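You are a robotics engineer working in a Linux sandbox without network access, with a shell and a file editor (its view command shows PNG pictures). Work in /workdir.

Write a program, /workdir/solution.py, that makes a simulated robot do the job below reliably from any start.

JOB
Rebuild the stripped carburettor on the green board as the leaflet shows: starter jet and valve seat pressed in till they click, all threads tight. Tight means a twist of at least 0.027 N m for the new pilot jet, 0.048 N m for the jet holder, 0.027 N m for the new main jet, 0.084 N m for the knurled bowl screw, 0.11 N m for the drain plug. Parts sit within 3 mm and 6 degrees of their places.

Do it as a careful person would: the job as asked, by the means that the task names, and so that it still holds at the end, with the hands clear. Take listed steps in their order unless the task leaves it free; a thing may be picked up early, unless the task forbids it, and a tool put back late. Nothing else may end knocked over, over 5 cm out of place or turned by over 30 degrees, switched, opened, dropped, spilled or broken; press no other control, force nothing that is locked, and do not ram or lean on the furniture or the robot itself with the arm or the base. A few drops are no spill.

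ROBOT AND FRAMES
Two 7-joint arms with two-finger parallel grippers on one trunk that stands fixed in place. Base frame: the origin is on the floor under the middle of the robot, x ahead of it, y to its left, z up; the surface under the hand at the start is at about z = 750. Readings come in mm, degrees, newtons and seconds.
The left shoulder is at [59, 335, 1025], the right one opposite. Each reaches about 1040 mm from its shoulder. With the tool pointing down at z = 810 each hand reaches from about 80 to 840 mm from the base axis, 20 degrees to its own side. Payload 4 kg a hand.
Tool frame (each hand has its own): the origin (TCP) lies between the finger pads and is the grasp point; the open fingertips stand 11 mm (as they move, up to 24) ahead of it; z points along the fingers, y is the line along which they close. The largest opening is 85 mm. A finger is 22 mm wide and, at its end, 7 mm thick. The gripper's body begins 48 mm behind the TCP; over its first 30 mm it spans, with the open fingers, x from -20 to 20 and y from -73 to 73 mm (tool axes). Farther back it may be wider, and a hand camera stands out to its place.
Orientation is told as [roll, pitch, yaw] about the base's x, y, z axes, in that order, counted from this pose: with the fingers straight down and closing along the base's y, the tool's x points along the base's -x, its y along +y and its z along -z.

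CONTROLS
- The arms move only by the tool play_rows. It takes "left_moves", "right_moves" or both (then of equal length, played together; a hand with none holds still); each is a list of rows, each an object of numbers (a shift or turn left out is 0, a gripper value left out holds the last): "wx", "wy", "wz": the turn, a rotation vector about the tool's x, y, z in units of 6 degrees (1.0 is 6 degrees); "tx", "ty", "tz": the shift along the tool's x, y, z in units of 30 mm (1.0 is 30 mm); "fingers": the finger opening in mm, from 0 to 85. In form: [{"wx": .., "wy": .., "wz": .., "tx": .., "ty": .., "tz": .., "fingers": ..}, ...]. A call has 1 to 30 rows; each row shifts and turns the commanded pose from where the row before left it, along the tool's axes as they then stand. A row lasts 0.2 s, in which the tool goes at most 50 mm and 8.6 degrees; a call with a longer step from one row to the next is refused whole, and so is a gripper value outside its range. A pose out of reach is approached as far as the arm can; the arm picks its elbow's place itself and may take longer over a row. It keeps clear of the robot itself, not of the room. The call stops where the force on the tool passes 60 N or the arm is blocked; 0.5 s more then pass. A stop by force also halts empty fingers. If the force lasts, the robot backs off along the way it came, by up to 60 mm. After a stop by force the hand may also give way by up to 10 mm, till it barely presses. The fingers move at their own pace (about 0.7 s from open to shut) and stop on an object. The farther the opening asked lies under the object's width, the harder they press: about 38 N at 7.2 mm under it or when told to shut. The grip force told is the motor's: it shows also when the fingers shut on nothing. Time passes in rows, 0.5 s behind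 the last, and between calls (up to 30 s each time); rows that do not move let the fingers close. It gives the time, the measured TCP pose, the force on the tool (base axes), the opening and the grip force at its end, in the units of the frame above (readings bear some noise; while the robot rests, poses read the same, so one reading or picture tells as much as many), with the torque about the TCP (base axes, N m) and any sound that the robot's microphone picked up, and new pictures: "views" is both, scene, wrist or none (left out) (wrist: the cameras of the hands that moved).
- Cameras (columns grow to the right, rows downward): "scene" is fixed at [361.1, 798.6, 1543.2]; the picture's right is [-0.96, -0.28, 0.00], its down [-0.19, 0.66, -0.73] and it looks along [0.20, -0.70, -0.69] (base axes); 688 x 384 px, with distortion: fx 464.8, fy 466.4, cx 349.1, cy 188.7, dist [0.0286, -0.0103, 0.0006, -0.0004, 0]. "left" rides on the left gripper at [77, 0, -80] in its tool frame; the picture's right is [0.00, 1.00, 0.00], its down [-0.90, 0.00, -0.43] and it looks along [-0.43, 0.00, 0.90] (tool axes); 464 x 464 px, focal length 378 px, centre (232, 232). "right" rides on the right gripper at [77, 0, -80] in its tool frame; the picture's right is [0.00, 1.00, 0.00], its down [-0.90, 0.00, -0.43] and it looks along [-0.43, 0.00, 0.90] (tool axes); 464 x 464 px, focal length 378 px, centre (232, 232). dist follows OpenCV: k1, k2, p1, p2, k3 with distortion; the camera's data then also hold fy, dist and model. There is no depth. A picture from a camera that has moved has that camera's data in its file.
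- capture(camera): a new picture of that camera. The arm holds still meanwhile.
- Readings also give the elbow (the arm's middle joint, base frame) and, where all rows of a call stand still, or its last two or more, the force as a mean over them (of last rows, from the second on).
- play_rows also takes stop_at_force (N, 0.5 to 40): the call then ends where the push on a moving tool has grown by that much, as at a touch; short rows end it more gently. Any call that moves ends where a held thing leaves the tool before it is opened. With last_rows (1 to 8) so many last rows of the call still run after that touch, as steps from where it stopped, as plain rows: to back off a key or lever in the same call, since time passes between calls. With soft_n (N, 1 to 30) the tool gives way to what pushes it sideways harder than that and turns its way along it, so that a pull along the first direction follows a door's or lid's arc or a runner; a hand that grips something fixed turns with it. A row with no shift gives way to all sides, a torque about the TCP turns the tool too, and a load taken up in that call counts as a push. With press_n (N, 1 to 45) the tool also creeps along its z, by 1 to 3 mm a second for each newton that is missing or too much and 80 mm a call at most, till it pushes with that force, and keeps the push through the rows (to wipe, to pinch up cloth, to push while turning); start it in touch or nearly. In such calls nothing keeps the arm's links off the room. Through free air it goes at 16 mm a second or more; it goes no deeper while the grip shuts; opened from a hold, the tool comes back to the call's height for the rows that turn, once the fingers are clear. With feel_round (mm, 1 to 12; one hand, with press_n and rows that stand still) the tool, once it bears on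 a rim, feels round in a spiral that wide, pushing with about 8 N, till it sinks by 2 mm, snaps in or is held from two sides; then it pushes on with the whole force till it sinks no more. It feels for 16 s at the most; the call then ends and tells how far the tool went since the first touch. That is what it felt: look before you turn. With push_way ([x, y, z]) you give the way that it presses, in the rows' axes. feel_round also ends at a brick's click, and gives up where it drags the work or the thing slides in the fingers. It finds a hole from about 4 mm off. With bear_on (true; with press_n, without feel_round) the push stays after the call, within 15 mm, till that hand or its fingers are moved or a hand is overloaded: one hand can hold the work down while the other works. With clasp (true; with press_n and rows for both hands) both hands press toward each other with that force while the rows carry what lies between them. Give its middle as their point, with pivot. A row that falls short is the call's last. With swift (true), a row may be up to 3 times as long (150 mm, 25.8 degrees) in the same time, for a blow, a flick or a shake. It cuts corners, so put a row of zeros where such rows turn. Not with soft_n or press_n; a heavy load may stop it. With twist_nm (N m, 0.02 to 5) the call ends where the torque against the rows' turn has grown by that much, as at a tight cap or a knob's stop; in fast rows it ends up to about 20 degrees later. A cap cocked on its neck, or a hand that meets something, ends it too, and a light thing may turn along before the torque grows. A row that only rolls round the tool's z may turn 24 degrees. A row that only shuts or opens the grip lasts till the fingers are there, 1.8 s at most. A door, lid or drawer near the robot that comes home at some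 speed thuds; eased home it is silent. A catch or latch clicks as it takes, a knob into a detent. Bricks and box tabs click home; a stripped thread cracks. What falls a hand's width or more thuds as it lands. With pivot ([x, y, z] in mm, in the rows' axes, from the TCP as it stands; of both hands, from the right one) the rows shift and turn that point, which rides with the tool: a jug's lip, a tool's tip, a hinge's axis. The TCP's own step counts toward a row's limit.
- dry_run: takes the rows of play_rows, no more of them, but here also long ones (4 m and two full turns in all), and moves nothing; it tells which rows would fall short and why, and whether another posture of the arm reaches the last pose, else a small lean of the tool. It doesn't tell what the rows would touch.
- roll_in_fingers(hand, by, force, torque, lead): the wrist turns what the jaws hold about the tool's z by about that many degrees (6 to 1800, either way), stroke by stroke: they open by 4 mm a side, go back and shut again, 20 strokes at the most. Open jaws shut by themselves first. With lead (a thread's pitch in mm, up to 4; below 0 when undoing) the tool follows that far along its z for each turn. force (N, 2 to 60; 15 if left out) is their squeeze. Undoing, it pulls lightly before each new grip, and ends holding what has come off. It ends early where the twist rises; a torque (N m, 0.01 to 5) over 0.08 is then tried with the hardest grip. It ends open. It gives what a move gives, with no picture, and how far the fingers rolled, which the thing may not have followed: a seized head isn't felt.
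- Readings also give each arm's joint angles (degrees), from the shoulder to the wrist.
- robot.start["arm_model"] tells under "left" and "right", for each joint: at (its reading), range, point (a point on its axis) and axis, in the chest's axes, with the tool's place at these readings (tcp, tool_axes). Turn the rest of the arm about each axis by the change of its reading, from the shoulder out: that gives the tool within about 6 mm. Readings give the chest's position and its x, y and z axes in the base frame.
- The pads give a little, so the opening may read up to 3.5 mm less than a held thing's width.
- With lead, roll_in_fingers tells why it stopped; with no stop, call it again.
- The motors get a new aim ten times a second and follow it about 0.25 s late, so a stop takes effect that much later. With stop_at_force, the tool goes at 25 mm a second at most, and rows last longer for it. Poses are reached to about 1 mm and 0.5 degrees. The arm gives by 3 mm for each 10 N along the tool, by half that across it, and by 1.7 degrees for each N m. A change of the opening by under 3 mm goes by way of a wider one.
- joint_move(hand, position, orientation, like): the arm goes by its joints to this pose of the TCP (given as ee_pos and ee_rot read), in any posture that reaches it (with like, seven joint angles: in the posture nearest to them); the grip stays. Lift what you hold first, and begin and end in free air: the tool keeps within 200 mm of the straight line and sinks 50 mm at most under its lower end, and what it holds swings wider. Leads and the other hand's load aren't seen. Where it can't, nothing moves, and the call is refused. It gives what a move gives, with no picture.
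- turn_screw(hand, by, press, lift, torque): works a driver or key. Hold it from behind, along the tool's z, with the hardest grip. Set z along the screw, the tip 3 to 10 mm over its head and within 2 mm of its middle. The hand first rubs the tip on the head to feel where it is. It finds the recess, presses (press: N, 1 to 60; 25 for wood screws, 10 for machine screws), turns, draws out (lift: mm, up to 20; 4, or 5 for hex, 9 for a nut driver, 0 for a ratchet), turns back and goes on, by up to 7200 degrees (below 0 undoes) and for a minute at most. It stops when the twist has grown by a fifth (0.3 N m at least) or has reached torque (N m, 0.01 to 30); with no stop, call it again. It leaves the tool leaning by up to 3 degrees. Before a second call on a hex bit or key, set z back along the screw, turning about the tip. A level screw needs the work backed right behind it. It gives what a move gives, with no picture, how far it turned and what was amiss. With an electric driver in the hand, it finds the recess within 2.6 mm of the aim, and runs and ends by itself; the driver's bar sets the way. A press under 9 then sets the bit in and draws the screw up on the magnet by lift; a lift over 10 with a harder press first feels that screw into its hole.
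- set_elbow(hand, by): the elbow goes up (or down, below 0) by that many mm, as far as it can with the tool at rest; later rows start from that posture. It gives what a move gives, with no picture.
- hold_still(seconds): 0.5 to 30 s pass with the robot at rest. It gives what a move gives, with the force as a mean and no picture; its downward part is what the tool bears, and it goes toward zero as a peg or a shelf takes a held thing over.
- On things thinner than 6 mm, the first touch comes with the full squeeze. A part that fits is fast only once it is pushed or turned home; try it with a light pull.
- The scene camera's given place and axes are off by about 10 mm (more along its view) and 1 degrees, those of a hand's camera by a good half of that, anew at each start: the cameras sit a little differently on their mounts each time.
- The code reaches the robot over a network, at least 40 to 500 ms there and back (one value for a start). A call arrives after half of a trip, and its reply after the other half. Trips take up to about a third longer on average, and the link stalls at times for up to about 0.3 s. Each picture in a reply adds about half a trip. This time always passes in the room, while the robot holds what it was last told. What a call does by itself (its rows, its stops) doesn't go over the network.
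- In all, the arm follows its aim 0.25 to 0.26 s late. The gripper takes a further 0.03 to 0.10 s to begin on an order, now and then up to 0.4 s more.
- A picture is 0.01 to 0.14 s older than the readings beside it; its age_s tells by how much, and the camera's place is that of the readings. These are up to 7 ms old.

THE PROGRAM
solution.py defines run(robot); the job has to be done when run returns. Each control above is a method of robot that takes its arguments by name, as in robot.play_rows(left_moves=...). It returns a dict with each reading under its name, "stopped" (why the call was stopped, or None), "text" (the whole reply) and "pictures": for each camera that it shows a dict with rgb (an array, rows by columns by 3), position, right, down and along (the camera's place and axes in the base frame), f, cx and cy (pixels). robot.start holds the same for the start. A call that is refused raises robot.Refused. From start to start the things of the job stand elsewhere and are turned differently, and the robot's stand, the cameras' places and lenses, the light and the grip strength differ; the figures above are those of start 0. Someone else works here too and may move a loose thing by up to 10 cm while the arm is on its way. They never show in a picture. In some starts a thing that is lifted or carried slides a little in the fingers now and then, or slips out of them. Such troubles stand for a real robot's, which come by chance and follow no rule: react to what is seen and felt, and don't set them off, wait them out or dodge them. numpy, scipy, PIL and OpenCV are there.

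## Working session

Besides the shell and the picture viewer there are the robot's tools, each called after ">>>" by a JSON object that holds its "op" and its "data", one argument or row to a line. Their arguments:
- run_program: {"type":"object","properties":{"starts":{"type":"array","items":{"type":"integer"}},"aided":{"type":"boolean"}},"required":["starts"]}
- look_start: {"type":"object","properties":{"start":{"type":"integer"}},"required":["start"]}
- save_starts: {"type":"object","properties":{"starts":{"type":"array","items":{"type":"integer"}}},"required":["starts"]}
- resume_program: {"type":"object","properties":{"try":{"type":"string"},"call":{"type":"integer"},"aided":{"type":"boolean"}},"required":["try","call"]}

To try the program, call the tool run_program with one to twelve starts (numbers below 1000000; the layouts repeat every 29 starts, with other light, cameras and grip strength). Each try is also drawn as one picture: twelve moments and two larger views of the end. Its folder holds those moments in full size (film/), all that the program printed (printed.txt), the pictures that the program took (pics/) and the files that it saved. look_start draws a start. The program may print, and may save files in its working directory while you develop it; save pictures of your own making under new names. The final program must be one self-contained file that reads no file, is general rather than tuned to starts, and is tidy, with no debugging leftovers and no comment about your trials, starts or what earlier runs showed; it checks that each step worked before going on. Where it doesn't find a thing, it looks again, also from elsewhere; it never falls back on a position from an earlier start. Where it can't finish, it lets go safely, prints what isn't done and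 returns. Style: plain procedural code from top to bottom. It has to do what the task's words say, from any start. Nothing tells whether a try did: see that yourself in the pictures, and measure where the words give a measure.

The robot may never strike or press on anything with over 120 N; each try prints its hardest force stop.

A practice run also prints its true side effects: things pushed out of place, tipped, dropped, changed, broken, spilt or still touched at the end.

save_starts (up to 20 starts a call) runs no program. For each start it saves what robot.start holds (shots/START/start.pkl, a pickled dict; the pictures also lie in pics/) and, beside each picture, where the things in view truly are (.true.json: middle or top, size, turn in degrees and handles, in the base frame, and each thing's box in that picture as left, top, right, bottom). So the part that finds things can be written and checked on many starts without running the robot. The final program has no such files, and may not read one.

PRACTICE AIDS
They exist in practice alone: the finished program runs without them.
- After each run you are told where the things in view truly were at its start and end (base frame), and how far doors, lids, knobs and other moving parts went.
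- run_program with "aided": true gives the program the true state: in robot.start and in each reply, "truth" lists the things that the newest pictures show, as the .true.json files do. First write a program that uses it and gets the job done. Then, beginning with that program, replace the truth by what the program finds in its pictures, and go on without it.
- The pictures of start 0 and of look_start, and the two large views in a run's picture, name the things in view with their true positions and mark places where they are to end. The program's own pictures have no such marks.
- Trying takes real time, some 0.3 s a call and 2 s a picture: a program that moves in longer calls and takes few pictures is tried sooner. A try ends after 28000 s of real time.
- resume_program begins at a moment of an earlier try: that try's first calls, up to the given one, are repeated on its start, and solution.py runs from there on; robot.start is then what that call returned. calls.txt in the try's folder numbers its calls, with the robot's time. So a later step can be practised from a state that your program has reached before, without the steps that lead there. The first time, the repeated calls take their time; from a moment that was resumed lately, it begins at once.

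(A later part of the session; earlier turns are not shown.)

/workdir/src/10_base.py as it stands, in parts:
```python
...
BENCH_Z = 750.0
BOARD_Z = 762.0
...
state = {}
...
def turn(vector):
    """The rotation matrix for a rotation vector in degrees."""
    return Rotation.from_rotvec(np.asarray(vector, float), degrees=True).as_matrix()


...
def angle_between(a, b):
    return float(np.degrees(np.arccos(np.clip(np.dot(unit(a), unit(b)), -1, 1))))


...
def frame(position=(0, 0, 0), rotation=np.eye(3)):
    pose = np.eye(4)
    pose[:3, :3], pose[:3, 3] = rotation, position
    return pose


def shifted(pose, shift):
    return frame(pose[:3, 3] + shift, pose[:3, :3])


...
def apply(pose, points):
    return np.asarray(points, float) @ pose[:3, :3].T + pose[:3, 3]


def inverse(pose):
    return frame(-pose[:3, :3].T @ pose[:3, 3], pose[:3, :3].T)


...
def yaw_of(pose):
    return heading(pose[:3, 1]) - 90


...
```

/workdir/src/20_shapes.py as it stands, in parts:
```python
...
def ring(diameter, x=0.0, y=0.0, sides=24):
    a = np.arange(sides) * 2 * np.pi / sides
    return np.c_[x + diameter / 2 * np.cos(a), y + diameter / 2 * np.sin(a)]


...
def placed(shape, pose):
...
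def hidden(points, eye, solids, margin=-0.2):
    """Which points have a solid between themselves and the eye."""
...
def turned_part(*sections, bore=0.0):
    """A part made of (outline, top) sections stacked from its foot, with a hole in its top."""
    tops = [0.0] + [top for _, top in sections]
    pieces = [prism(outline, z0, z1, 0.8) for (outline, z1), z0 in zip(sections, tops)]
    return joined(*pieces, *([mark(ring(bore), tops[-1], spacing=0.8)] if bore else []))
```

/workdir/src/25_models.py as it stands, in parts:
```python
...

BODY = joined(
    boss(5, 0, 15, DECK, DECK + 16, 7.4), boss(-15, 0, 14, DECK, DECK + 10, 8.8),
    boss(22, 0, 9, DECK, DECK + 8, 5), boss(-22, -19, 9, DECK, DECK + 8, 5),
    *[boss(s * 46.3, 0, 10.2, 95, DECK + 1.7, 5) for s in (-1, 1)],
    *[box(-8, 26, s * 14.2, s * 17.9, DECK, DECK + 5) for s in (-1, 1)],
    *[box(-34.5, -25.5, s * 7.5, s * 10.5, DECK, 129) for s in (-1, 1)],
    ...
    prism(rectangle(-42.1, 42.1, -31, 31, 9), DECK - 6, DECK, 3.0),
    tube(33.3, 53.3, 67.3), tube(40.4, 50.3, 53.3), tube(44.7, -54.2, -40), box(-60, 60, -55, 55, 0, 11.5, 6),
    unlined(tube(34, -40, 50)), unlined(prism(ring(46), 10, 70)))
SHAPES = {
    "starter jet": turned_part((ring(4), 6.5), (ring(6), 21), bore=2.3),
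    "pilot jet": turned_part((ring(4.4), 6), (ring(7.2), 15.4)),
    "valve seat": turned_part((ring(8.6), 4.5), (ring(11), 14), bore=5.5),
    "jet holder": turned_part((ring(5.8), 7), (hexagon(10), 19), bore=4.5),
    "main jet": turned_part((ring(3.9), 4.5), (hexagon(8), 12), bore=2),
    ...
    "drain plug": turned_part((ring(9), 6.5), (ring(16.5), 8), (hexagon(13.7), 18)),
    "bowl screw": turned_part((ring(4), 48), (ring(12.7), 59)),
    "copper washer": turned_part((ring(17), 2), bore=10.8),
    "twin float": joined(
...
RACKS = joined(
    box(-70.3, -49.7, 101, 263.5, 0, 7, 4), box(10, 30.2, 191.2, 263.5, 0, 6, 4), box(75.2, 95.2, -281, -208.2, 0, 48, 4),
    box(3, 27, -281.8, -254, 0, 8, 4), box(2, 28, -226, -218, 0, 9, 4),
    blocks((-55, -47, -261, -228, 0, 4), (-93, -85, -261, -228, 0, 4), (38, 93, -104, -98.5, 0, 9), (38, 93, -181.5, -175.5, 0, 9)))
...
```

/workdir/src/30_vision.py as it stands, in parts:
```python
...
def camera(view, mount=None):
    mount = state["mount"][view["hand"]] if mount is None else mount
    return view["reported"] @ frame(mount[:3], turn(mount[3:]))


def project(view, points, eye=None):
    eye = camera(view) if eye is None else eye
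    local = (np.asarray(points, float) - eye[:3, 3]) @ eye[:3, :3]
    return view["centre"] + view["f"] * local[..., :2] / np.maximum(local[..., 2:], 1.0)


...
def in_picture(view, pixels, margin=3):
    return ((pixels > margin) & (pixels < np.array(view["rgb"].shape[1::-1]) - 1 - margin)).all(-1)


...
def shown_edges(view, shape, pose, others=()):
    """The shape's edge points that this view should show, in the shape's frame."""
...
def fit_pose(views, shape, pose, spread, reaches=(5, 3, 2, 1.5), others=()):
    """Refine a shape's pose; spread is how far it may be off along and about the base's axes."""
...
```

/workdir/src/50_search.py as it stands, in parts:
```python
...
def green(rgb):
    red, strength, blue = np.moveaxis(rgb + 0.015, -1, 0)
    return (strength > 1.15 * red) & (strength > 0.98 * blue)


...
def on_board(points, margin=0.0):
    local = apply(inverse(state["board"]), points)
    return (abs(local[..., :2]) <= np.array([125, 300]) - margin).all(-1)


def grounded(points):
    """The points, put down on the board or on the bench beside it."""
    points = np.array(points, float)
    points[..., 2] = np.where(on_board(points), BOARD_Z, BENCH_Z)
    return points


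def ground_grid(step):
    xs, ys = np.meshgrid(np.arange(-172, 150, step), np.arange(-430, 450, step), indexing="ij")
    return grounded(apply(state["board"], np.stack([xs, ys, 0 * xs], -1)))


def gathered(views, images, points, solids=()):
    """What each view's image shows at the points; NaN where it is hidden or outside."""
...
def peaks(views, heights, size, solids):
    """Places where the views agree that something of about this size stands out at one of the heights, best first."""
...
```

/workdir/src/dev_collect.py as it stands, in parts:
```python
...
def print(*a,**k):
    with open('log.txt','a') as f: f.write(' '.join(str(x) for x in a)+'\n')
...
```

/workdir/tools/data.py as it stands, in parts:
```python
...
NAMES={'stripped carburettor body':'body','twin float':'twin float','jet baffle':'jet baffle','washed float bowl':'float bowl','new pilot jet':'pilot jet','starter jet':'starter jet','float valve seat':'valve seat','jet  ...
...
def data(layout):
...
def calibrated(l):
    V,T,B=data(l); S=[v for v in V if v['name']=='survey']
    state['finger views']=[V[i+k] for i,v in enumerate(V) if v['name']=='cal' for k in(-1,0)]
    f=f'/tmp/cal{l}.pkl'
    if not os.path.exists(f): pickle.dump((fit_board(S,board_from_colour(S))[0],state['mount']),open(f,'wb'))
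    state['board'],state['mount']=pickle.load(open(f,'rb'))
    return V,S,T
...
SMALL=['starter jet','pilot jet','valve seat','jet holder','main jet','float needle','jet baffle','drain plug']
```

```bash
cd /workdir && cat >> src/30_vision.py <<'E'


def edge_field(view, blur):
    """At each pixel the direction of the edge there, as a doubled angle, and how clear it is."""
    if ("field", blur) not in view:
        image = cv2.GaussianBlur(view["smooth"], (0, 0), 0.1 + blur / 3)
        du, dv = (cv2.Scharr(image, -1, *order) / 32 for order in ((1, 0), (0, 1)))
        field = np.dstack([(du * du - dv * dv).sum(2), 2 * (du * dv).sum(2)])
        field /= (du * du + dv * dv).sum(2, keepdims=True) + 0.025 ** 2
        view["field", blur] = cv2.GaussianBlur(field, (0, 0), blur)
    return view["field", blur]


def slide_pose(views, shape, pose, radius, step, blur, others=()):
    """Slide the pose level to where the shape's edges agree best with the pictures. Returns it and its merit."""
    span = np.arange(-(radius // step), radius // step + 1) * step
    shifts = np.array([(x, y, 0) for x in span for y in span if np.hypot(x, y) <= radius])
    total, weight = np.zeros(len(shifts)), 1e-9
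    for view in views:
        edges = shown_edges(view, shape, pose, others)
        if len(edges):
            every = max(1, len(edges) // 150)
            edges, eye = edges[::every], camera(view)
            points = apply(pose, edges[:, :3])
            du, dv = (project(view, apply(pose, edges[:, :3] + edges[:, 3:6] * edges[:, 13:]), eye) - project(view, points, eye)).T
            length = np.hypot(du, dv) + 1e-9
            pixels = project(view, points + shifts[:, None], eye).astype(np.float32)
            field = cv2.remap(edge_field(view, blur), pixels, None, cv2.INTER_LINEAR)
            total += every * (field * np.c_[dv * dv - du * du, -2 * du * dv] / length[:, None]).sum((1, 2))
            weight += every * length.sum()
    return shifted(pose, shifts[total.argmax()]), float(total.max() / weight), weight
E
cat >> tools/data.py <<'E'
def true_body(T):
    b=T['body']; return frame([*b['centre'][:2],762],turn(b['yaw']*Z))@frame((3.5,0,0))
E
cat > /tmp/a.py <<'E'
exec(open('/workdir/tools/data.py').read())
# close views: upright hypotheses of all kinds at the true place
for l in range(0,29,3):
    V,S,T=calibrated(l); t0=time.time(); print('layout',l)
    sol=[]
    for n in SMALL:
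        if T[n]['tilt']: continue
        C=[v for v in V if NAMES.get(v['name'])==n]
        if not C: continue
        p=grounded(T[n]['centre']); out=[]
        for vs in (C,[v for v in S if in_picture(v,project(v,p))]):
          res=[]
          for k in SMALL:
            hexa=k in('jet holder','main jet','drain plug')
            g,s,w=max((slide_pose(vs,SHAPES[k],frame(p,turn(y*Z)),4,.7,.8) for y in((0,15,30,45) if hexa else (0,))),key=lambda r:r[1])
            g,m=fit_pose(vs,SHAPES[k],g,[1,1,.3,.01,.01,10 if hexa else .01],(2,1.5))
            res.append((k,s,m))
          me=[r for r in res if r[0]==n][0]; o=[r for r in res if r[0]!=n]; a=max(o,key=lambda r:r[1]); b=max(o,key=lambda r:r[2])
          out.append('%.2f/%.2f %-5s%s %.2f/%.2f %-5s%s'%(me[1],a[1],a[0][:5],'!' if a[1]>me[1] else ' ',me[2],b[2],b[0][:5],'!' if b[2]>me[2] else ' '))
        print('  %-12s %s'%(n,'B' if p[2]>755 else '-'),' | '.join(out))
E
python3 /tmp/a.py | head -60
```

```text
layout 0
  starter jet  B 0.54/0.30 pilot  0.71/0.35 pilot  | 0.40/0.29 pilot  0.53/0.49 float 
  pilot jet    B 0.52/0.31 main   0.65/0.46 start  | 0.47/0.33 valve  0.58/0.46 float 
  valve seat   B 0.67/0.40 main   0.67/0.35 main   | 0.60/0.43 pilot  0.51/0.48 main  
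  jet holder   B 0.63/0.38 valve  0.69/0.43 pilot  | 0.52/0.38 valve  0.49/0.42 float 
  main jet     B 0.51/0.32 pilot  0.58/0.41 pilot  | 0.44/0.37 valve  0.53/0.43 pilot 
  float needle B 0.34/0.20 pilot  0.63/0.25 pilot  | 0.28/0.22 pilot  0.49/0.28 pilot 
  jet baffle   B 0.87/0.53 drain  0.80/0.36 drain  | 0.74/0.45 drain  0.60/0.37 valve 
  drain plug   B 0.57/0.31 jet b  0.58/0.31 jet h  | 0.54/0.33 jet b  0.57/0.34 jet b 
layout 3
  starter jet  B 0.54/0.34 pilot  0.67/0.36 pilot  | 0.50/0.34 pilot  0.75/0.54 float 
  pilot jet    - 0.46/0.24 main   0.74/0.45 start  | 0.43/0.25 float  0.75/0.54 start 
  valve seat   B 0.65/0.49 main   0.64/0.50 main   | 0.62/0.47 pilot  0.67/0.51 main  
  jet holder   B 0.59/0.39 valve  0.80/0.45 valve  | 0.52/0.40 pilot  0.72/0.52 pilot 
  main jet     B 0.70/0.45 pilot  0.76/0.42 pilot  | 0.57/0.46 valve  0.75/0.52 pilot 
  float needle - 0.32/0.22 pilot  0.55/0.25 pilot  | 0.24/0.11 pilot  0.44/0.27 main  
  jet baffle   B 0.78/0.42 drain  0.85/0.33 jet h  | 0.79/0.44 drain  0.85/0.46 main  
  drain plug   B 0.60/0.32 jet b  0.58/0.29 jet b  | 0.56/0.37 jet b  0.67/0.36 jet b 
layout 6
  starter jet  B 0.58/0.38 pilot  0.69/0.42 float  | 0.59/0.40 pilot  0.76/0.53 float 
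  pilot jet    B 0.54/0.30 main   0.67/0.45 start  | 0.53/0.30 valve  0.76/0.52 start 
  valve seat   B 0.67/0.40 main   0.68/0.47 float  | 0.69/0.52 pilot  0.69/0.50 main  
  jet holder   B 0.63/0.44 valve  0.75/0.43 main   | 0.58/0.40 valve  0.61/0.47 pilot 
  main jet     - 0.61/0.38 pilot  0.77/0.41 pilot  | 0.49/0.42 pilot  0.75/0.56 pilot 
  float needle - 0.22/0.07 main   0.53/0.32 main   | 0.27/0.12 start  0.64/0.35 main  
  jet baffle   B 0.86/0.51 drain  0.84/0.37 jet h  | 0.79/0.43 drain  0.73/0.40 jet h 
  drain plug   - 0.46/0.26 jet b  0.67/0.28 valve  | 0.36/0.32 jet b  0.64/0.36 jet b 
layout 9
  starter jet  - 0.50/0.34 pilot  0.75/0.47 pilot  | 0.50/0.33 pilot  0.75/0.52 pilot 
  valve seat   - 0.64/0.42 pilot  0.69/0.44 main   | 0.63/0.48 pilot  0.75/0.54 float 
  jet holder   B 0.63/0.35 pilot  0.67/0.41 valve  | 0.54/0.35 start  0.70/0.53 pilot 
  float needle - 0.27/0.15 drain  0.65/0.35 main   | 0.32/0.17 pilot  0.64/0.39 pilot 
  jet baffle   B 0.76/0.41 drain  0.80/0.34 jet h  | 0.75/0.44 drain  0.71/0.42 jet h 
  drain plug   - 0.55/0.29 jet b  0.72/0.32 jet h  | 0.32/0.28 jet b  0.60/0.35 jet b 
layout 12
  starter jet  B 0.53/0.34 pilot  0.56/0.37 float  | 0.49/0.35 pilot  0.66/0.56 float 
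  pilot jet    - 0.45/0.26 main   0.57/0.35 start  | 0.47/0.30 float  0.67/0.53 start 
  valve seat   B 0.59/0.42 main   0.56/0.35 main   | 0.63/0.44 pilot  0.66/0.47 float 
  jet holder   B 0.66/0.42 valve  0.62/0.40 pilot  | 0.61/0.35 valve  0.63/0.47 pilot 
  main jet     B 0.57/0.36 pilot  0.57/0.41 pilot  | 0.59/0.41 valve  0.72/0.51 pilot 
  float needle B 0.47/0.24 pilot  0.66/0.29 main   | 0.19/0.16 pilot  0.46/0.33 pilot 
  jet baffle   - 0.80/0.47 drain  0.73/0.35 valve  | 0.69/0.49 valve  0.60/0.42 jet h 
  drain plug   - 0.55/0.24 jet b  0.75/0.35 main   | 0.36/0.28 jet b  0.66/0.37 jet b 
layout 15
  starter jet  B 0.53/0.37 pilot  0.71/0.47 float  | 0.39/0.26 pilot  0.56/0.50 float 
  pilot jet    B 0.52/0.26 main   0.79/0.42 float  | 0.41/0.28 valve  0.55/0.48 float 
  valve seat   B 0.65/0.44 main   0.75/0.52 main   | 0.59/0.44 pilot  0.60/0.50 float 
  jet holder   B 0.58/0.38 pilot  0.79/0.49 pilot  | 0.51/0.40 valve  0.58/0.50 pilot 
  main jet     B 0.45/0.31 pilot  0.76/0.38 valve  | 0.38/0.33 pilot  0.62/0.56 pilot 
  float needle B 0.33/0.16 pilot  0.67/0.28 main   | 0.30/0.18 pilot  0.68/0.37 main  
  jet baffle   - 0.72/0.40 drain  0.81/0.39 valve  | 0.69/0.53 drain  0.66/0.48 pilot 
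  drain plug   - 0.44/0.23 jet h  0.67/0.31 main   | 0.33/0.21 jet b  0.63/0.33 jet b 
layout 18
  starter jet  B 0.53/0.32 pilot  0.67/0.35 pilot  | 0.37/0.27 pilot  0.51/0.45 float 
  pilot jet    B 0.51/0.30 main   0.72/0.43 start  | 0.48/0.33 start  0.57/0.45 start 
  valve seat   B 0.67/0.44 main   0.69/0.38 main   | 0.61/0.46 pilot  0.58/0.48 float 
  main jet     B 0.56/0.41 pilot  0.76/0.47 pilot  | 0.57/0.52 pilot  0.70/0.50 pilot 
  float needle - 0.22/0.12 main   0.52/0.29 start  | 0.19/0.10 pilot  0.56/0.28 start 
  jet baffle   B 0.80/0.51 drain  0.75/0.39 drain  | 0.75/0.47 drain  0.66/0.42 jet h 
  drain plug   B 0.57/0.31 jet b  0.70/0.32 pilot  | 0.49/0.28 jet b  0.64/0.33 jet b 
```

```bash
cd /workdir && python3 - <<'E'
s=open('src/30_vision.py').read()
s=s.replace("    return shifted(pose, shifts[total.argmax()]), float(total.max() / weight), weight\n","    return shifted(pose, shifts[total.argmax()]), float(total.max() / (weight + 10))\n")
s=s.replace("total, weight = np.zeros(len(shifts)), 1e-9","total, weight = np.zeros(len(shifts)), 0.0")
open('src/30_vision.py','w').write(s)
s=open('src/25_models.py').read()
s=s.replace('''    "bowl screw": turned_part((ring(4), 48), (ring(12.7), 59)),
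''','''    **dict.fromkeys(("first screw", "second screw"), turned_part((ring(4), 48), (ring(12.7), 59))),
''')
s+='''SYMMETRY = {"jet holder": 60, "main jet": 60, "drain plug": 60, "twin float": 360, "float bowl": 180, "gasket": 180}
LARGE = {"twin float": ((8, 14, 20), 40), "float bowl": ((34, 40, 46), 18)}
'''
open('src/25_models.py','w').write(s)
E
cat >> src/50_search.py <<'E'


def corners_of(name):
    return np.vstack([solid["corners"] for solid in SHAPES[name]["solids"]])


def middle_of(name):
    return (corners_of(name).min(0) + corners_of(name).max(0)) / 2


def size_of(name):
    return float(np.linalg.norm(corners_of(name) - middle_of(name), axis=1).max())


def resting(name, rotation, spot, floor):
    """The part's pose when it rests on this floor with its middle over the spot."""
    position = spot - rotation @ middle_of(name)
    return frame([*position[:2], floor - (corners_of(name) @ rotation[2]).min()], rotation)


def ways_to_rest(name, spot, toppled):
    """Poses that the part may have near this spot, each with how far it may be off."""
    local = apply(inverse(state["board"]), spot)[:2]
    beyond = abs(local) - [125, 300]
    side, slack = beyond.argmax(), size_of(name)
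    edge_way = state["board"][:3, 1 - side]
    floors = [BOARD_Z] * int(beyond[side] < slack / 2 + 3) + [BENCH_Z] * int(beyond[side] > -slack / 2)
    spins = [turn(spin * Z) for spin in np.arange(0, SYMMETRY.get(name, 1), 15 if slack > 20 else 20)]
    if not toppled:
        return [(resting(name, spin, spot, floor), [2, 2, 0.2, 0.01, 0.01, 10 if name in SYMMETRY else 0.01])
                for floor in floors for spin in spins]
    rotations = [(turn(tilt * edge_way) @ spin, BENCH_Z) for tilt in (-22, -11, 11, 22) for spin in spins
                 if abs(beyond[side]) < slack + 8]
    if name not in LARGE:
        rotations += [(spin @ turn(180 * X), floor) for spin in spins for floor in floors]
        rotations += [(turn(spin * Z) @ turn(90 * X), floor) for spin in range(0, 360, 20) for floor in floors]
    return [(resting(name, rotation, spot, floor), [2, 2, 1.5, 6, 6, 10]) for rotation, floor in rotations]


def refine(views, name, pose, spread, others):
    """Fit a part that is within a few mm of this pose. Returns its pose and a merit between 0 and 1."""
    reaches = (8, 5, 3, 2, 1.5) if size_of(name) > 20 else (3, 2, 1.5)
    pose, match = fit_pose(views, SHAPES[name], pose, spread, reaches, others)
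    return pose, (match + slide_pose(views, SHAPES[name], pose, 0, 1, 0.8, others)[1]) / 2


def recognise(views, name, spot, radius, toppled, others):
    """The best pose for the part near this spot, and its merit."""
    views = [view for view in views if in_picture(view, project(view, spot), 10)
             and not hidden(spot[None], camera(view)[:3, 3], view["gripper"] + others).any()]
    step, blur = (3.0, 2.5) if size_of(name) > 20 else (1.0, 0.8)
    tries = [(*slide_pose(views, SHAPES[name], pose, radius, step, blur), spread)
             for pose, spread in ways_to_rest(name, spot, toppled)]
    tries = sorted(tries, key=lambda t: -t[1])[:3 if toppled or name in LARGE else 1]
    return max((refine(views, name, pose, spread, others) if agreement > 0.1 else (pose, 0.0)
                for pose, agreement, spread in tries), key=lambda result: result[1], default=(None, 0.0))


def body_from_survey(views):
    """The body's stand is the largest patch of the board that no view shows green."""
    grid = ground_grid(2.0)
    seen_green = np.nansum(gathered(views, [green(view["rgb"]) for view in views], grid + 8 * Z), 0) > 0.5
    covered = ndimage.binary_closing(~seen_green & on_board(grid, 3), iterations=2)
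    patches, count = ndimage.label(ndimage.binary_opening(covered, np.hypot(*np.ogrid[-12:13, -12:13]) <= 12))
    tries = []
    for patch in range(1, count + 1):
        place = grid[patches == patch].mean(0)
        near = [view for view in views if in_picture(view, project(view, place + 100 * Z))]
        plate = max((slide_pose(near, STAND, frame(place, turn(yaw * Z)), 24, 3, 2.5) for yaw in range(0, 180, 5)),
                    key=lambda result: result[1])[0]
        tries += [fit_pose(near, BODY, plate @ frame(rotation=turn(yaw * Z)), [4, 4, 0.1, 0.01, 0.01, 4], (9, 6, 4, 2, 1.5))
                  for yaw in range(0, 360, 90)]
    return max(tries, key=lambda result: result[1], default=(None, 0.0))
E
sed -i 's/ box(-60, 60, -55, 55, 0, 11.5, 6),$/ STAND,/; s/^BODY = joined($/STAND = box(-60, 60, -55, 55, 0, 11.5, 6)\nBODY = joined(/' src/25_models.py
cat > /tmp/a.py <<'E'
exec(open('/workdir/tools/data.py').read())
def err(n,p,T):
    return np.linalg.norm(apply(p,middle_of(n))-T[n]['centre'])
for l in range(int(sys.argv[1]),29,2):
    V,S,T=calibrated(l); t0=time.time()
    Bp,m=body_from_survey(S); e=inverse(true_body(T))@Bp
    out=['%d body %.1f %.1f m%.2f %.0fs'%(l,np.linalg.norm(e[:2,3]),yaw_of(e),m,time.time()-t0)]
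    sol=placed(RACKS,state['board'])['solids']+placed(BODY,Bp)['solids']
    for n,(hs,size) in LARGE.items():
        t0=time.time()
        P=peaks(S,hs,size,sol)[:12]
        R=[(*recognise(S,n,p,32 if 'twin' in n else 12,top,sol),i,top) for i,(p,s) in enumerate(P) for top in (0,1)]
        R=sorted([r for r in R if r[0] is not None],key=lambda r:-r[1]); good=[r for r in R if err(n,r[0],T)<6]; bad=[r for r in R if err(n,r[0],T)>=15]
        out.append('%s e%.1f t%.0f/%d m%.2f #%d top%d bad%.2f %.0fs'%(n[-5:],err(n,R[0][0],T),angle_between(R[0][0][:3,2],Z),T[n]['tilt'],R[0][1],R[0][2],R[0][3],bad[0][1],time.time()-t0))
    print(' | '.join(out),flush=True)
E
export OMP_NUM_THREADS=1 OPENBLAS_NUM_THREADS=1; (python3 /tmp/a.py 0 > /tmp/o0 2>&1 & python3 /tmp/a.py 1 > /tmp/o1 2>&1; wait); sort -n /tmp/o0 /tmp/o1
```

```text
Still running in the background as job /tmp/bash_jobs.1000/ade861e3bfae (pid 4982).
```

```bash
cd /workdir; ls; ls src tools; cat /tmp/bash_jobs.1000/ade861e3bfae/rc 2>/dev/null; cat /tmp/o0 /tmp/o1; ps aux | grep python | head; wc -l src/*.py
```

```text
lg
mk
pics
runs
shots
solution.py
src
start0
tools
v
src:
10_base.py
20_shapes.py
25_models.py
30_vision.py
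40_world.py
50_search.py
dev_collect.py
dev_survey.py
dev_util.py
dev_x.py

tools:
cal0.py
data.py
dev.py
geo.py
lib0.py
show.py
truth.py
vw.py
0 body 6.9 0.2 m0.47 2s | float e0.7 t23/22 m0.46 #11 top1 bad0.33 58s |  bowl e0.3 t0/0 m0.61 #2 top1 bad0.35 15s
2 body 23.4 -269.1 m0.15 2s | float e0.8 t24/23 m0.58 #1 top1 bad0.36 49s |  bowl e1.1 t9/9 m0.52 #7 top1 bad0.35 13s
4 body 7.6 0.1 m0.51 2s | float e0.5 t1/0 m0.61 #8 top1 bad0.41 53s |  bowl e0.5 t0/0 m0.63 #0 top0 bad0.38 22s
6 body 8.1 0.2 m0.60 2s | float e0.4 t0/0 m0.60 #2 top0 bad0.34 46s |  bowl e0.7 t10/10 m0.59 #2 top1 bad0.32 17s
8 body 7.3 0.0 m0.57 2s | float e1.1 t0/0 m0.61 #1 top0 bad0.39 53s |  bowl e0.4 t0/0 m0.63 #0 top1 bad0.37 14s
10 body 7.3 -0.1 m0.61 5s | float e0.9 t3/0 m0.54 #2 top1 bad0.35 58s |  bowl e0.5 t0/0 m0.63 #0 top0 bad0.44 17s
12 body 7.6 0.0 m0.51 2s | float e1.0 t0/0 m0.56 #1 top0 bad0.33 54s |  bowl e0.3 t0/0 m0.67 #0 top0 bad0.31 13s
14 body 7.5 0.1 m0.57 2s | float e1.4 t22/22 m0.59 #4 top1 bad0.36 47s |  bowl e0.6 t0/0 m0.65 #2 top0 bad0.36 16s
1 body 7.2 -0.1 m0.49 2s | float e0.5 t0/0 m0.54 #1 top0 bad0.35 56s |  bowl e1.1 t13/13 m0.53 #4 top1 bad0.33 17s
3 body 7.3 -0.1 m0.57 2s | float e0.4 t0/0 m0.63 #3 top1 bad0.37 47s |  bowl e0.5 t0/0 m0.63 #1 top0 bad0.34 17s
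5 body 7.8 0.1 m0.50 2s | float e1.1 t22/22 m0.58 #1 top1 bad0.35 73s |  bowl e0.3 t0/0 m0.62 #2 top0 bad0.28 11s
7 body 7.7 0.4 m0.54 4s | float e0.8 t0/0 m0.59 #0 top0 bad0.34 61s |  bowl e0.3 t0/0 m0.58 #1 top0 bad0.35 11s
9 body 7.9 -0.0 m0.54 2s | float e0.3 t1/0 m0.59 #2 top1 bad0.34 63s |  bowl e0.2 t0/0 m0.65 #1 top0 bad0.35 15s
11 body 7.4 -0.1 m0.58 4s | float e1.7 t1/0 m0.60 #3 top1 bad0.37 61s |  bowl e0.6 t0/0 m0.65 #1 top1 bad0.39 18s
13 body 10.2 0.1 m0.31 4s | float e1.4 t1/0 m0.50 #8 top1 bad0.34 52s |  bowl e2.7 t5/0 m0.37 #1 top1 bad0.36 13s
15 body 7.4 -0.1 m0.57 5s | float e0.4 t0/0 m0.53 #1 top0 bad0.43 54s |  bowl e0.3 t0/0 m0.62 #2 top0 bad0.33 13s
agent     5015  0.0  0.0   4320  2680 ?        S    19:38   0:00 grep python
  227 src/10_base.py
  135 src/20_shapes.py
   71 src/25_models.py
  190 src/30_vision.py
   37 src/40_world.py
  175 src/50_search.py
   89 src/dev_collect.py
   38 src/dev_survey.py
  212 src/dev_util.py
   72 src/dev_x.py
 1246 total
```

```bash
cd /workdir; cat src/10_base.py src/20_shapes.py
```

```text
"""Rebuild the stripped carburettor as its leaflet shows. Lengths are in mm, angles in degrees."""
from itertools import product

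import cv2
import numpy as np
from scipy import ndimage
from scipy.spatial import ConvexHull
from scipy.spatial.transform import Rotation

HANDS = ("left", "right")
SIDE = {"left": 1.0, "right": -1.0}
X, Y, Z = np.eye(3)
TOOL_DOWN = np.diag([-1.0, 1.0, -1.0])
CAMERA_PLACE = np.array([77.0, 0.0, -80.0])
CAMERA_AXES = np.array([[0, 1, 0], [-0.9026, 0, -0.4305], [-0.4305, 0, 0.9026]]).T
WRIST_TO_TCP = 309.5
ARM_REACH = 724.0
BENCH_Z = 750.0
BOARD_Z = 762.0
TRAVEL_Z = 965.0

state = {}


class Trouble(Exception):
    """A step did not work."""


# ---------------------------------------------------------------- geometry

def unit(v):
    return np.asarray(v, float) / np.linalg.norm(v)


def turn(vector):
    """The rotation matrix for a rotation vector in degrees."""
    return Rotation.from_rotvec(np.asarray(vector, float), degrees=True).as_matrix()


def turn_of(matrix):
    return Rotation.from_matrix(matrix).as_rotvec(degrees=True)


def align(a, b):
    """The least rotation that takes direction a to direction b."""
    axis = np.cross(a, b)
    size = np.linalg.norm(axis)
    if size < 1e-9:
        return np.eye(3) if np.dot(a, b) > 0 else turn(180 * unit(np.cross(a, [0.6, 0.8, 0.1])))
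    return turn(axis / size * np.degrees(np.arctan2(size, np.dot(a, b))))


def angle_between(a, b):
    return float(np.degrees(np.arccos(np.clip(np.dot(unit(a), unit(b)), -1, 1))))


def heading(v):
    return float(np.degrees(np.arctan2(v[1], v[0])))


def wrap(angle, period=360.0):
    return (angle + period / 2) % period - period / 2


def frame(position=(0, 0, 0), rotation=np.eye(3)):
    pose = np.eye(4)
    pose[:3, :3], pose[:3, 3] = rotation, position
    return pose


def shifted(pose, shift):
    return frame(pose[:3, 3] + shift, pose[:3, :3])


def turned(pose, vector, point):
    """The pose after a turn about this point."""
    rotation = turn(vector)
    return frame(point + rotation @ (pose[:3, 3] - point), rotation @ pose[:3, :3])


def apply(pose, points):
    return np.asarray(points, float) @ pose[:3, :3].T + pose[:3, 3]


def inverse(pose):
    return frame(-pose[:3, :3].T @ pose[:3, 3], pose[:3, :3].T)


def pointing_down(yaw, lean=0.0):
    """Tool axes at this yaw, leaning about the closing axis (above 0 lifts the camera)."""
    return turn(yaw * Z) @ turn(lean * Y) @ TOOL_DOWN


def yaw_of(pose):
    return heading(pose[:3, 1]) - 90


def fingertip(opening):
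    """How far the fingertips stand ahead of the TCP."""
    return float(np.sqrt(57.15 ** 2 - (opening / 2 - 5.5) ** 2) - 32.7)


# ---------------------------------------------------------------- arms

def call(name, **arguments):
    reply = getattr(state["robot"], name)(**arguments)
    if "left_ee_pos" in reply:
        state["now"] = reply
    return reply


def tool(hand):
    now = state["now"]
    axes = Rotation.from_euler("xyz", now[hand + "_ee_rot"], degrees=True).as_matrix() @ TOOL_DOWN
    return frame(now[hand + "_ee_pos"], axes)


def opening(hand):
    return state["now"][hand + "_gripper_width"]


def force(hand):
    return np.array(state["now"].get(hand + "_mean force", state["now"][hand + "_contact_force"]))


def from_shoulder(hand, pose):
    return apply(pose, -WRIST_TO_TCP * Z) - state["shoulder"][hand]


def stretch(hand, pose):
    return float(np.linalg.norm(from_shoulder(hand, pose)))


def wrist_turn(hand, pose):
    """The tool's yaw within the wrist's range, 0 to 360: at both ends the camera faces the shoulder."""
    return (yaw_of(pose) - heading(from_shoulder(hand, pose))) % 360


def present_wrist_turn(hand):
    by_joint = 180 - SIDE[hand] * state["now"][hand + "_joint angles"][6]
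    return by_joint + wrap(wrist_turn(hand, tool(hand)) - by_joint)


def reachable(hand, pose, spare=0.0):
    return stretch(hand, pose) <= ARM_REACH - spare and abs(wrist_turn(hand, pose) - 180) <= 168


def leaned(hand, pose, point=None):
    """The pose, leaned outward about the point (or the TCP) as far as the arm needs to reach it."""
    point = pose[:3, 3] if point is None else point
    axis = unit(np.cross(point - state["shoulder"][hand], Z))
    for lean in range(46):
        result = turned(pose, lean * axis, point)
        if stretch(hand, result) <= ARM_REACH - 2:
            break
    return result


def row(shift=(0, 0, 0), rotation=(0, 0, 0), fingers=None):
    values = np.r_[np.asarray(shift) / 30, np.asarray(rotation) / 6]
    result = dict(zip(("tx", "ty", "tz", "wx", "wy", "wz"), map(float, values)))
    if fingers is not None:
        result["fingers"] = float(np.clip(fingers, 0, 85))
    return result


def rows_between(start, end, spin, step):
    """Rows along a straight line; the tool turns by spin about the vertical and leans as needed."""
    lean = turn_of(start[:3, :3].T @ turn(-spin * Z) @ end[:3, :3])
    way = end[:3, 3] - start[:3, 3]
    count = int(max(np.linalg.norm(way) / step, (abs(spin) + np.linalg.norm(lean)) / 8.2)) + 1
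    poses = [frame(start[:3, 3] + s * way, turn(s * spin * Z) @ start[:3, :3] @ turn(s * lean))
             for s in np.linspace(0, 1, count + 1)]
    steps = [inverse(a) @ b for a, b in zip(poses, poses[1:])]
    return [row(s[:3, 3], turn_of(s[:3, :3])) for s in steps]


def play(hand, rows, **options):
    for first in range(0, len(rows), 30):
        reply = call("play_rows", **{hand + "_moves": rows[first:first + 30]}, **options)
        if reply["stopped"]:
            break
    return reply


def move(hand, *poses, step=45.0, fingers=None, **options):
    """Go through the poses in straight lines, turning the way that the wrist's range allows."""
    start, wrist = tool(hand), present_wrist_turn(hand)
    rows = []
    for end in poses:
        spin = wrap(yaw_of(end) - yaw_of(start))
        reached = wrist + spin - wrap(heading(from_shoulder(hand, end)) - heading(from_shoulder(hand, start)))
        unwind = 0.0 if abs(spin) < 5 else wrist_turn(hand, end) - reached
        rows += rows_between(start, end, spin + unwind, step)
        start, wrist = end, reached + unwind
    if fingers is not None:
        rows[0]["fingers"] = float(np.clip(fingers, 0, 85))
    return play(hand, rows, **options)


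def park(hand):
    """Take the hand aside, and the arm back to its plain posture if it has strayed from that."""
    place = np.array([400.0, 540.0 * SIDE[hand], 1010.0])
    yaw = heading(place - state["shoulder"][hand]) + 90 * SIDE[hand]
    joints = np.array(state["now"][hand + "_joint angles"])
    if joints[1] > 0 and joints[5] > 0 and abs(joints[[0, 2, 4]]).max() < 100:
        travel(hand, frame(place, pointing_down(yaw)))
    else:
        move(hand, leaned(hand, shifted(tool(hand), max(place[2] - tool(hand)[2, 3], 0) * Z)))
        call("joint_move", hand=hand, position=place.tolist(), orientation=[0.0, 0.0, wrap(yaw)],
             like=[-30.0, 20.0, 0.0, 90.0, 0.0, 70.0, 90.0])


def travel(hand, goal, height=TRAVEL_Z, **options):
    """Go to the goal by way of a safe height."""
    start = tool(hand)
    way = [leaned(hand, shifted(pose, (height - pose[2, 3]) * Z))
           for pose in (start, goal) if pose[2, 3] < height - 3]
    return move(hand, *way, goal, **options)


def begin(robot):
    start = robot.start
    chest = np.array(start["chest position"])
    state.update(robot=robot, now=start, offsets={hand: [] for hand in HANDS},
                 shoulder={hand: chest + [59.0, 335.0 * SIDE[hand], 0.0] for hand in HANDS},
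                 mount={hand: np.zeros(6) for hand in HANDS})


# ---------------------------------------------------------------- shapes
# A shape is a set of convex solids, with points along every edge that a picture can show.

def ring(diameter, x=0.0, y=0.0, sides=24):
    a = np.arange(sides) * 2 * np.pi / sides
    return np.c_[x + diameter / 2 * np.cos(a), y + diameter / 2 * np.sin(a)]


def hexagon(across_flats):
    return ring(across_flats / np.cos(np.pi / 6), sides=6)


def rectangle(x0, x1, y0, y1, radius=0.0):
    corners = [(x1 - radius, y1 - radius), (x0 + radius, y1 - radius),
               (x0 + radius, y0 + radius), (x1 - radius, y0 + radius)]
    if not radius:
        return np.array(corners, float)
    return np.array([(x + radius * np.cos(a), y + radius * np.sin(a)) for i, (x, y) in enumerate(corners)
                     for a in (i + np.linspace(0, 1, 4)) * np.pi / 2])


def edge(a, b, normal_1, normal_2, sharp, spacing):
    """Rows of: point, tangent, the normals of both faces, sharpness, length stood for."""
    length = np.linalg.norm(b - a)
    count = int(np.ceil(length / spacing))
    points = a + (np.arange(count)[:, None] + 0.5) / count * (b - a)
    return np.c_[points, np.tile(np.r_[(b - a) / length, normal_1, normal_2, sharp, length / count], (count, 1))]


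def mark(outline, z, normal=Z, spacing=2.0):
    """A closed line on a flat face, such as the mouth of a hole."""
    corners = np.c_[outline, np.full(len(outline), z)]
    lines = [edge(a, b, normal, normal, 1, spacing) for a, b in zip(corners, np.roll(corners, -1, 0))]
    return {"edges": np.vstack(lines), "solids": []}


def prism(outline, z0, z1, spacing=1.5, sharp=True):
    low = np.c_[outline, np.full(len(outline), z0)]
    ahead, rise = np.roll(low, -1, 0), (z1 - z0) * Z
    normals = np.array([unit(np.cross(b - a, Z)) for a, b in zip(low, ahead)])
    lines = []
    for a, b, normal, before in zip(low, ahead, normals, np.roll(normals, 1, 0)):
        lines += [edge(a, b, normal, -Z, sharp, spacing), edge(a + rise, b + rise, normal, Z, sharp, spacing),
                  edge(a, a + rise, normal, before, sharp and normal @ before < 0.4, spacing)]
    planes = np.vstack([np.c_[normals, (normals * low).sum(1)], [0, 0, 1, z1], [0, 0, -1, -z0]])
    return {"edges": np.vstack(lines), "solids": [{"planes": planes, "corners": np.vstack([low, low + rise])}]}


def box(x0, x1, y0, y1, z0, z1, spacing=3.0):
    return prism(rectangle(x0, x1, min(y0, y1), max(y0, y1)), z0, z1, spacing)


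def rounded_box(x0, x1, y0, y1, z0, z1, radius):
    """A box with rounded edges, of which pictures show only the outline."""
    low, high = np.array([x0, min(y0, y1), z0]) + radius, np.array([x1, max(y0, y1), z1]) - radius
    eighth = [unit(v) for v in ((1, 0, 0), (0, 1, 0), (0, 0, 1), (1, 1, 0), (1, 0, 1), (0, 1, 1), (1, 1, 1))]
    corners = np.array([np.where(np.array(signs) > 0, high, low) + radius * v * signs
                        for signs in product((-1, 1), repeat=3) for v in eighth])
    hull = ConvexHull(corners)
    normals = hull.equations[:, :3]
    lines = [edge(*corners[np.delete(face, k)], normals[i], normals[j], 0, 2.0)
             for i, face in enumerate(hull.simplices) for k, j in enumerate(hull.neighbors[i])
             if i < j and normals[i] @ normals[j] < 0.9999]
    planes = np.unique(np.round(hull.equations * [1, 1, 1, -1], 5), axis=0)
    return {"edges": np.vstack(lines), "solids": [{"planes": planes, "corners": corners}]}


def joined(*shapes):
    return {"edges": np.vstack([s["edges"] for s in shapes]), "solids": [b for s in shapes for b in s["solids"]]}


def unlined(shape):
    """The shape as something that only hides and obstructs."""
    return {"edges": shape["edges"][:0], "solids": shape["solids"]}


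def placed(shape, pose):
    rotation, edges = pose[:3, :3], shape["edges"].copy()
    edges[:, :3] = apply(pose, edges[:, :3])
    edges[:, 3:12] = (edges[:, 3:12].reshape(-1, 3) @ rotation.T).reshape(-1, 9)
    solids = []
    for solid in shape["solids"]:
        normals = solid["planes"][:, :3] @ rotation.T
        solids.append({"planes": np.c_[normals, solid["planes"][:, 3] + normals @ pose[:3, 3]],
                       "corners": apply(pose, solid["corners"])})
    return {"edges": edges, "solids": solids}


def hidden(points, eye, solids, margin=-0.2):
    """Which points have a solid between themselves and the eye."""
    result = np.zeros(len(points), bool)
    for solid in solids:
        normals = solid["planes"][:, :3]
        outside = points @ normals.T - solid["planes"][:, 3] - margin
        rate = (eye - points) @ normals.T + 1e-9
        crossing = -outside / rate
        enter = np.where(rate < 0, crossing, 0).max(1)
        leave = np.where(rate > 0, crossing, 1).min(1)
        result |= np.maximum(enter, 0) < np.minimum(leave, 1)
    return result


def finger_blocks(gap):
    """The fingers and their links in the tool frame, at this opening: x, y and z ranges."""
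    tip, half = fingertip(gap), gap / 2
    return [block for s in (-1, 1) for block in (
        (-11, 11, s * half, s * (half + 7), tip - 38, tip - 2.8),
        (-8.5, 8.5, s * half, s * (half + 7), tip - 4, tip),
        (-8, 8, s * half, s * (half + 13), tip - 40, tip - 11),
        (-19.5, 19.5, s * half, s * (half + 16), -50, tip - 38),
        (-14, 14, s * half, s * (half * 0.75 + 42), -50, tip - 44))]


def block_solid(x0, x1, y0, y1, z0, z1):
    low, high = np.array([x0, min(y0, y1), z0], float), np.array([x1, max(y0, y1), z1], float)
    corners = np.array([[x, y, z] for x in (x0, x1) for y in (y0, y1) for z in (z0, z1)], float)
    return {"planes": np.r_[np.c_[np.eye(3), high], np.c_[-np.eye(3), -low]], "corners": corners}


def blocks(*ranges):
    """Boxes that only hide and obstruct."""
    return {"edges": np.zeros((0, 14)), "solids": [block_solid(*r) for r in ranges]}


Z_TO_X = frame(rotation=turn(90 * Y))
FINGER_STRIP = placed(mark(rectangle(0, 34.35, -2.63, 2.63), 0.0, spacing=1.0), Z_TO_X)


def turned_part(*sections, bore=0.0):
    """A part made of (outline, top) sections stacked from its foot, with a hole in its top."""
    tops = [0.0] + [top for _, top in sections]
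    pieces = [prism(outline, z0, z1, 0.8) for (outline, z1), z0 in zip(sections, tops)]
    return joined(*pieces, *([mark(ring(bore), tops[-1], spacing=0.8)] if bore else []))
```

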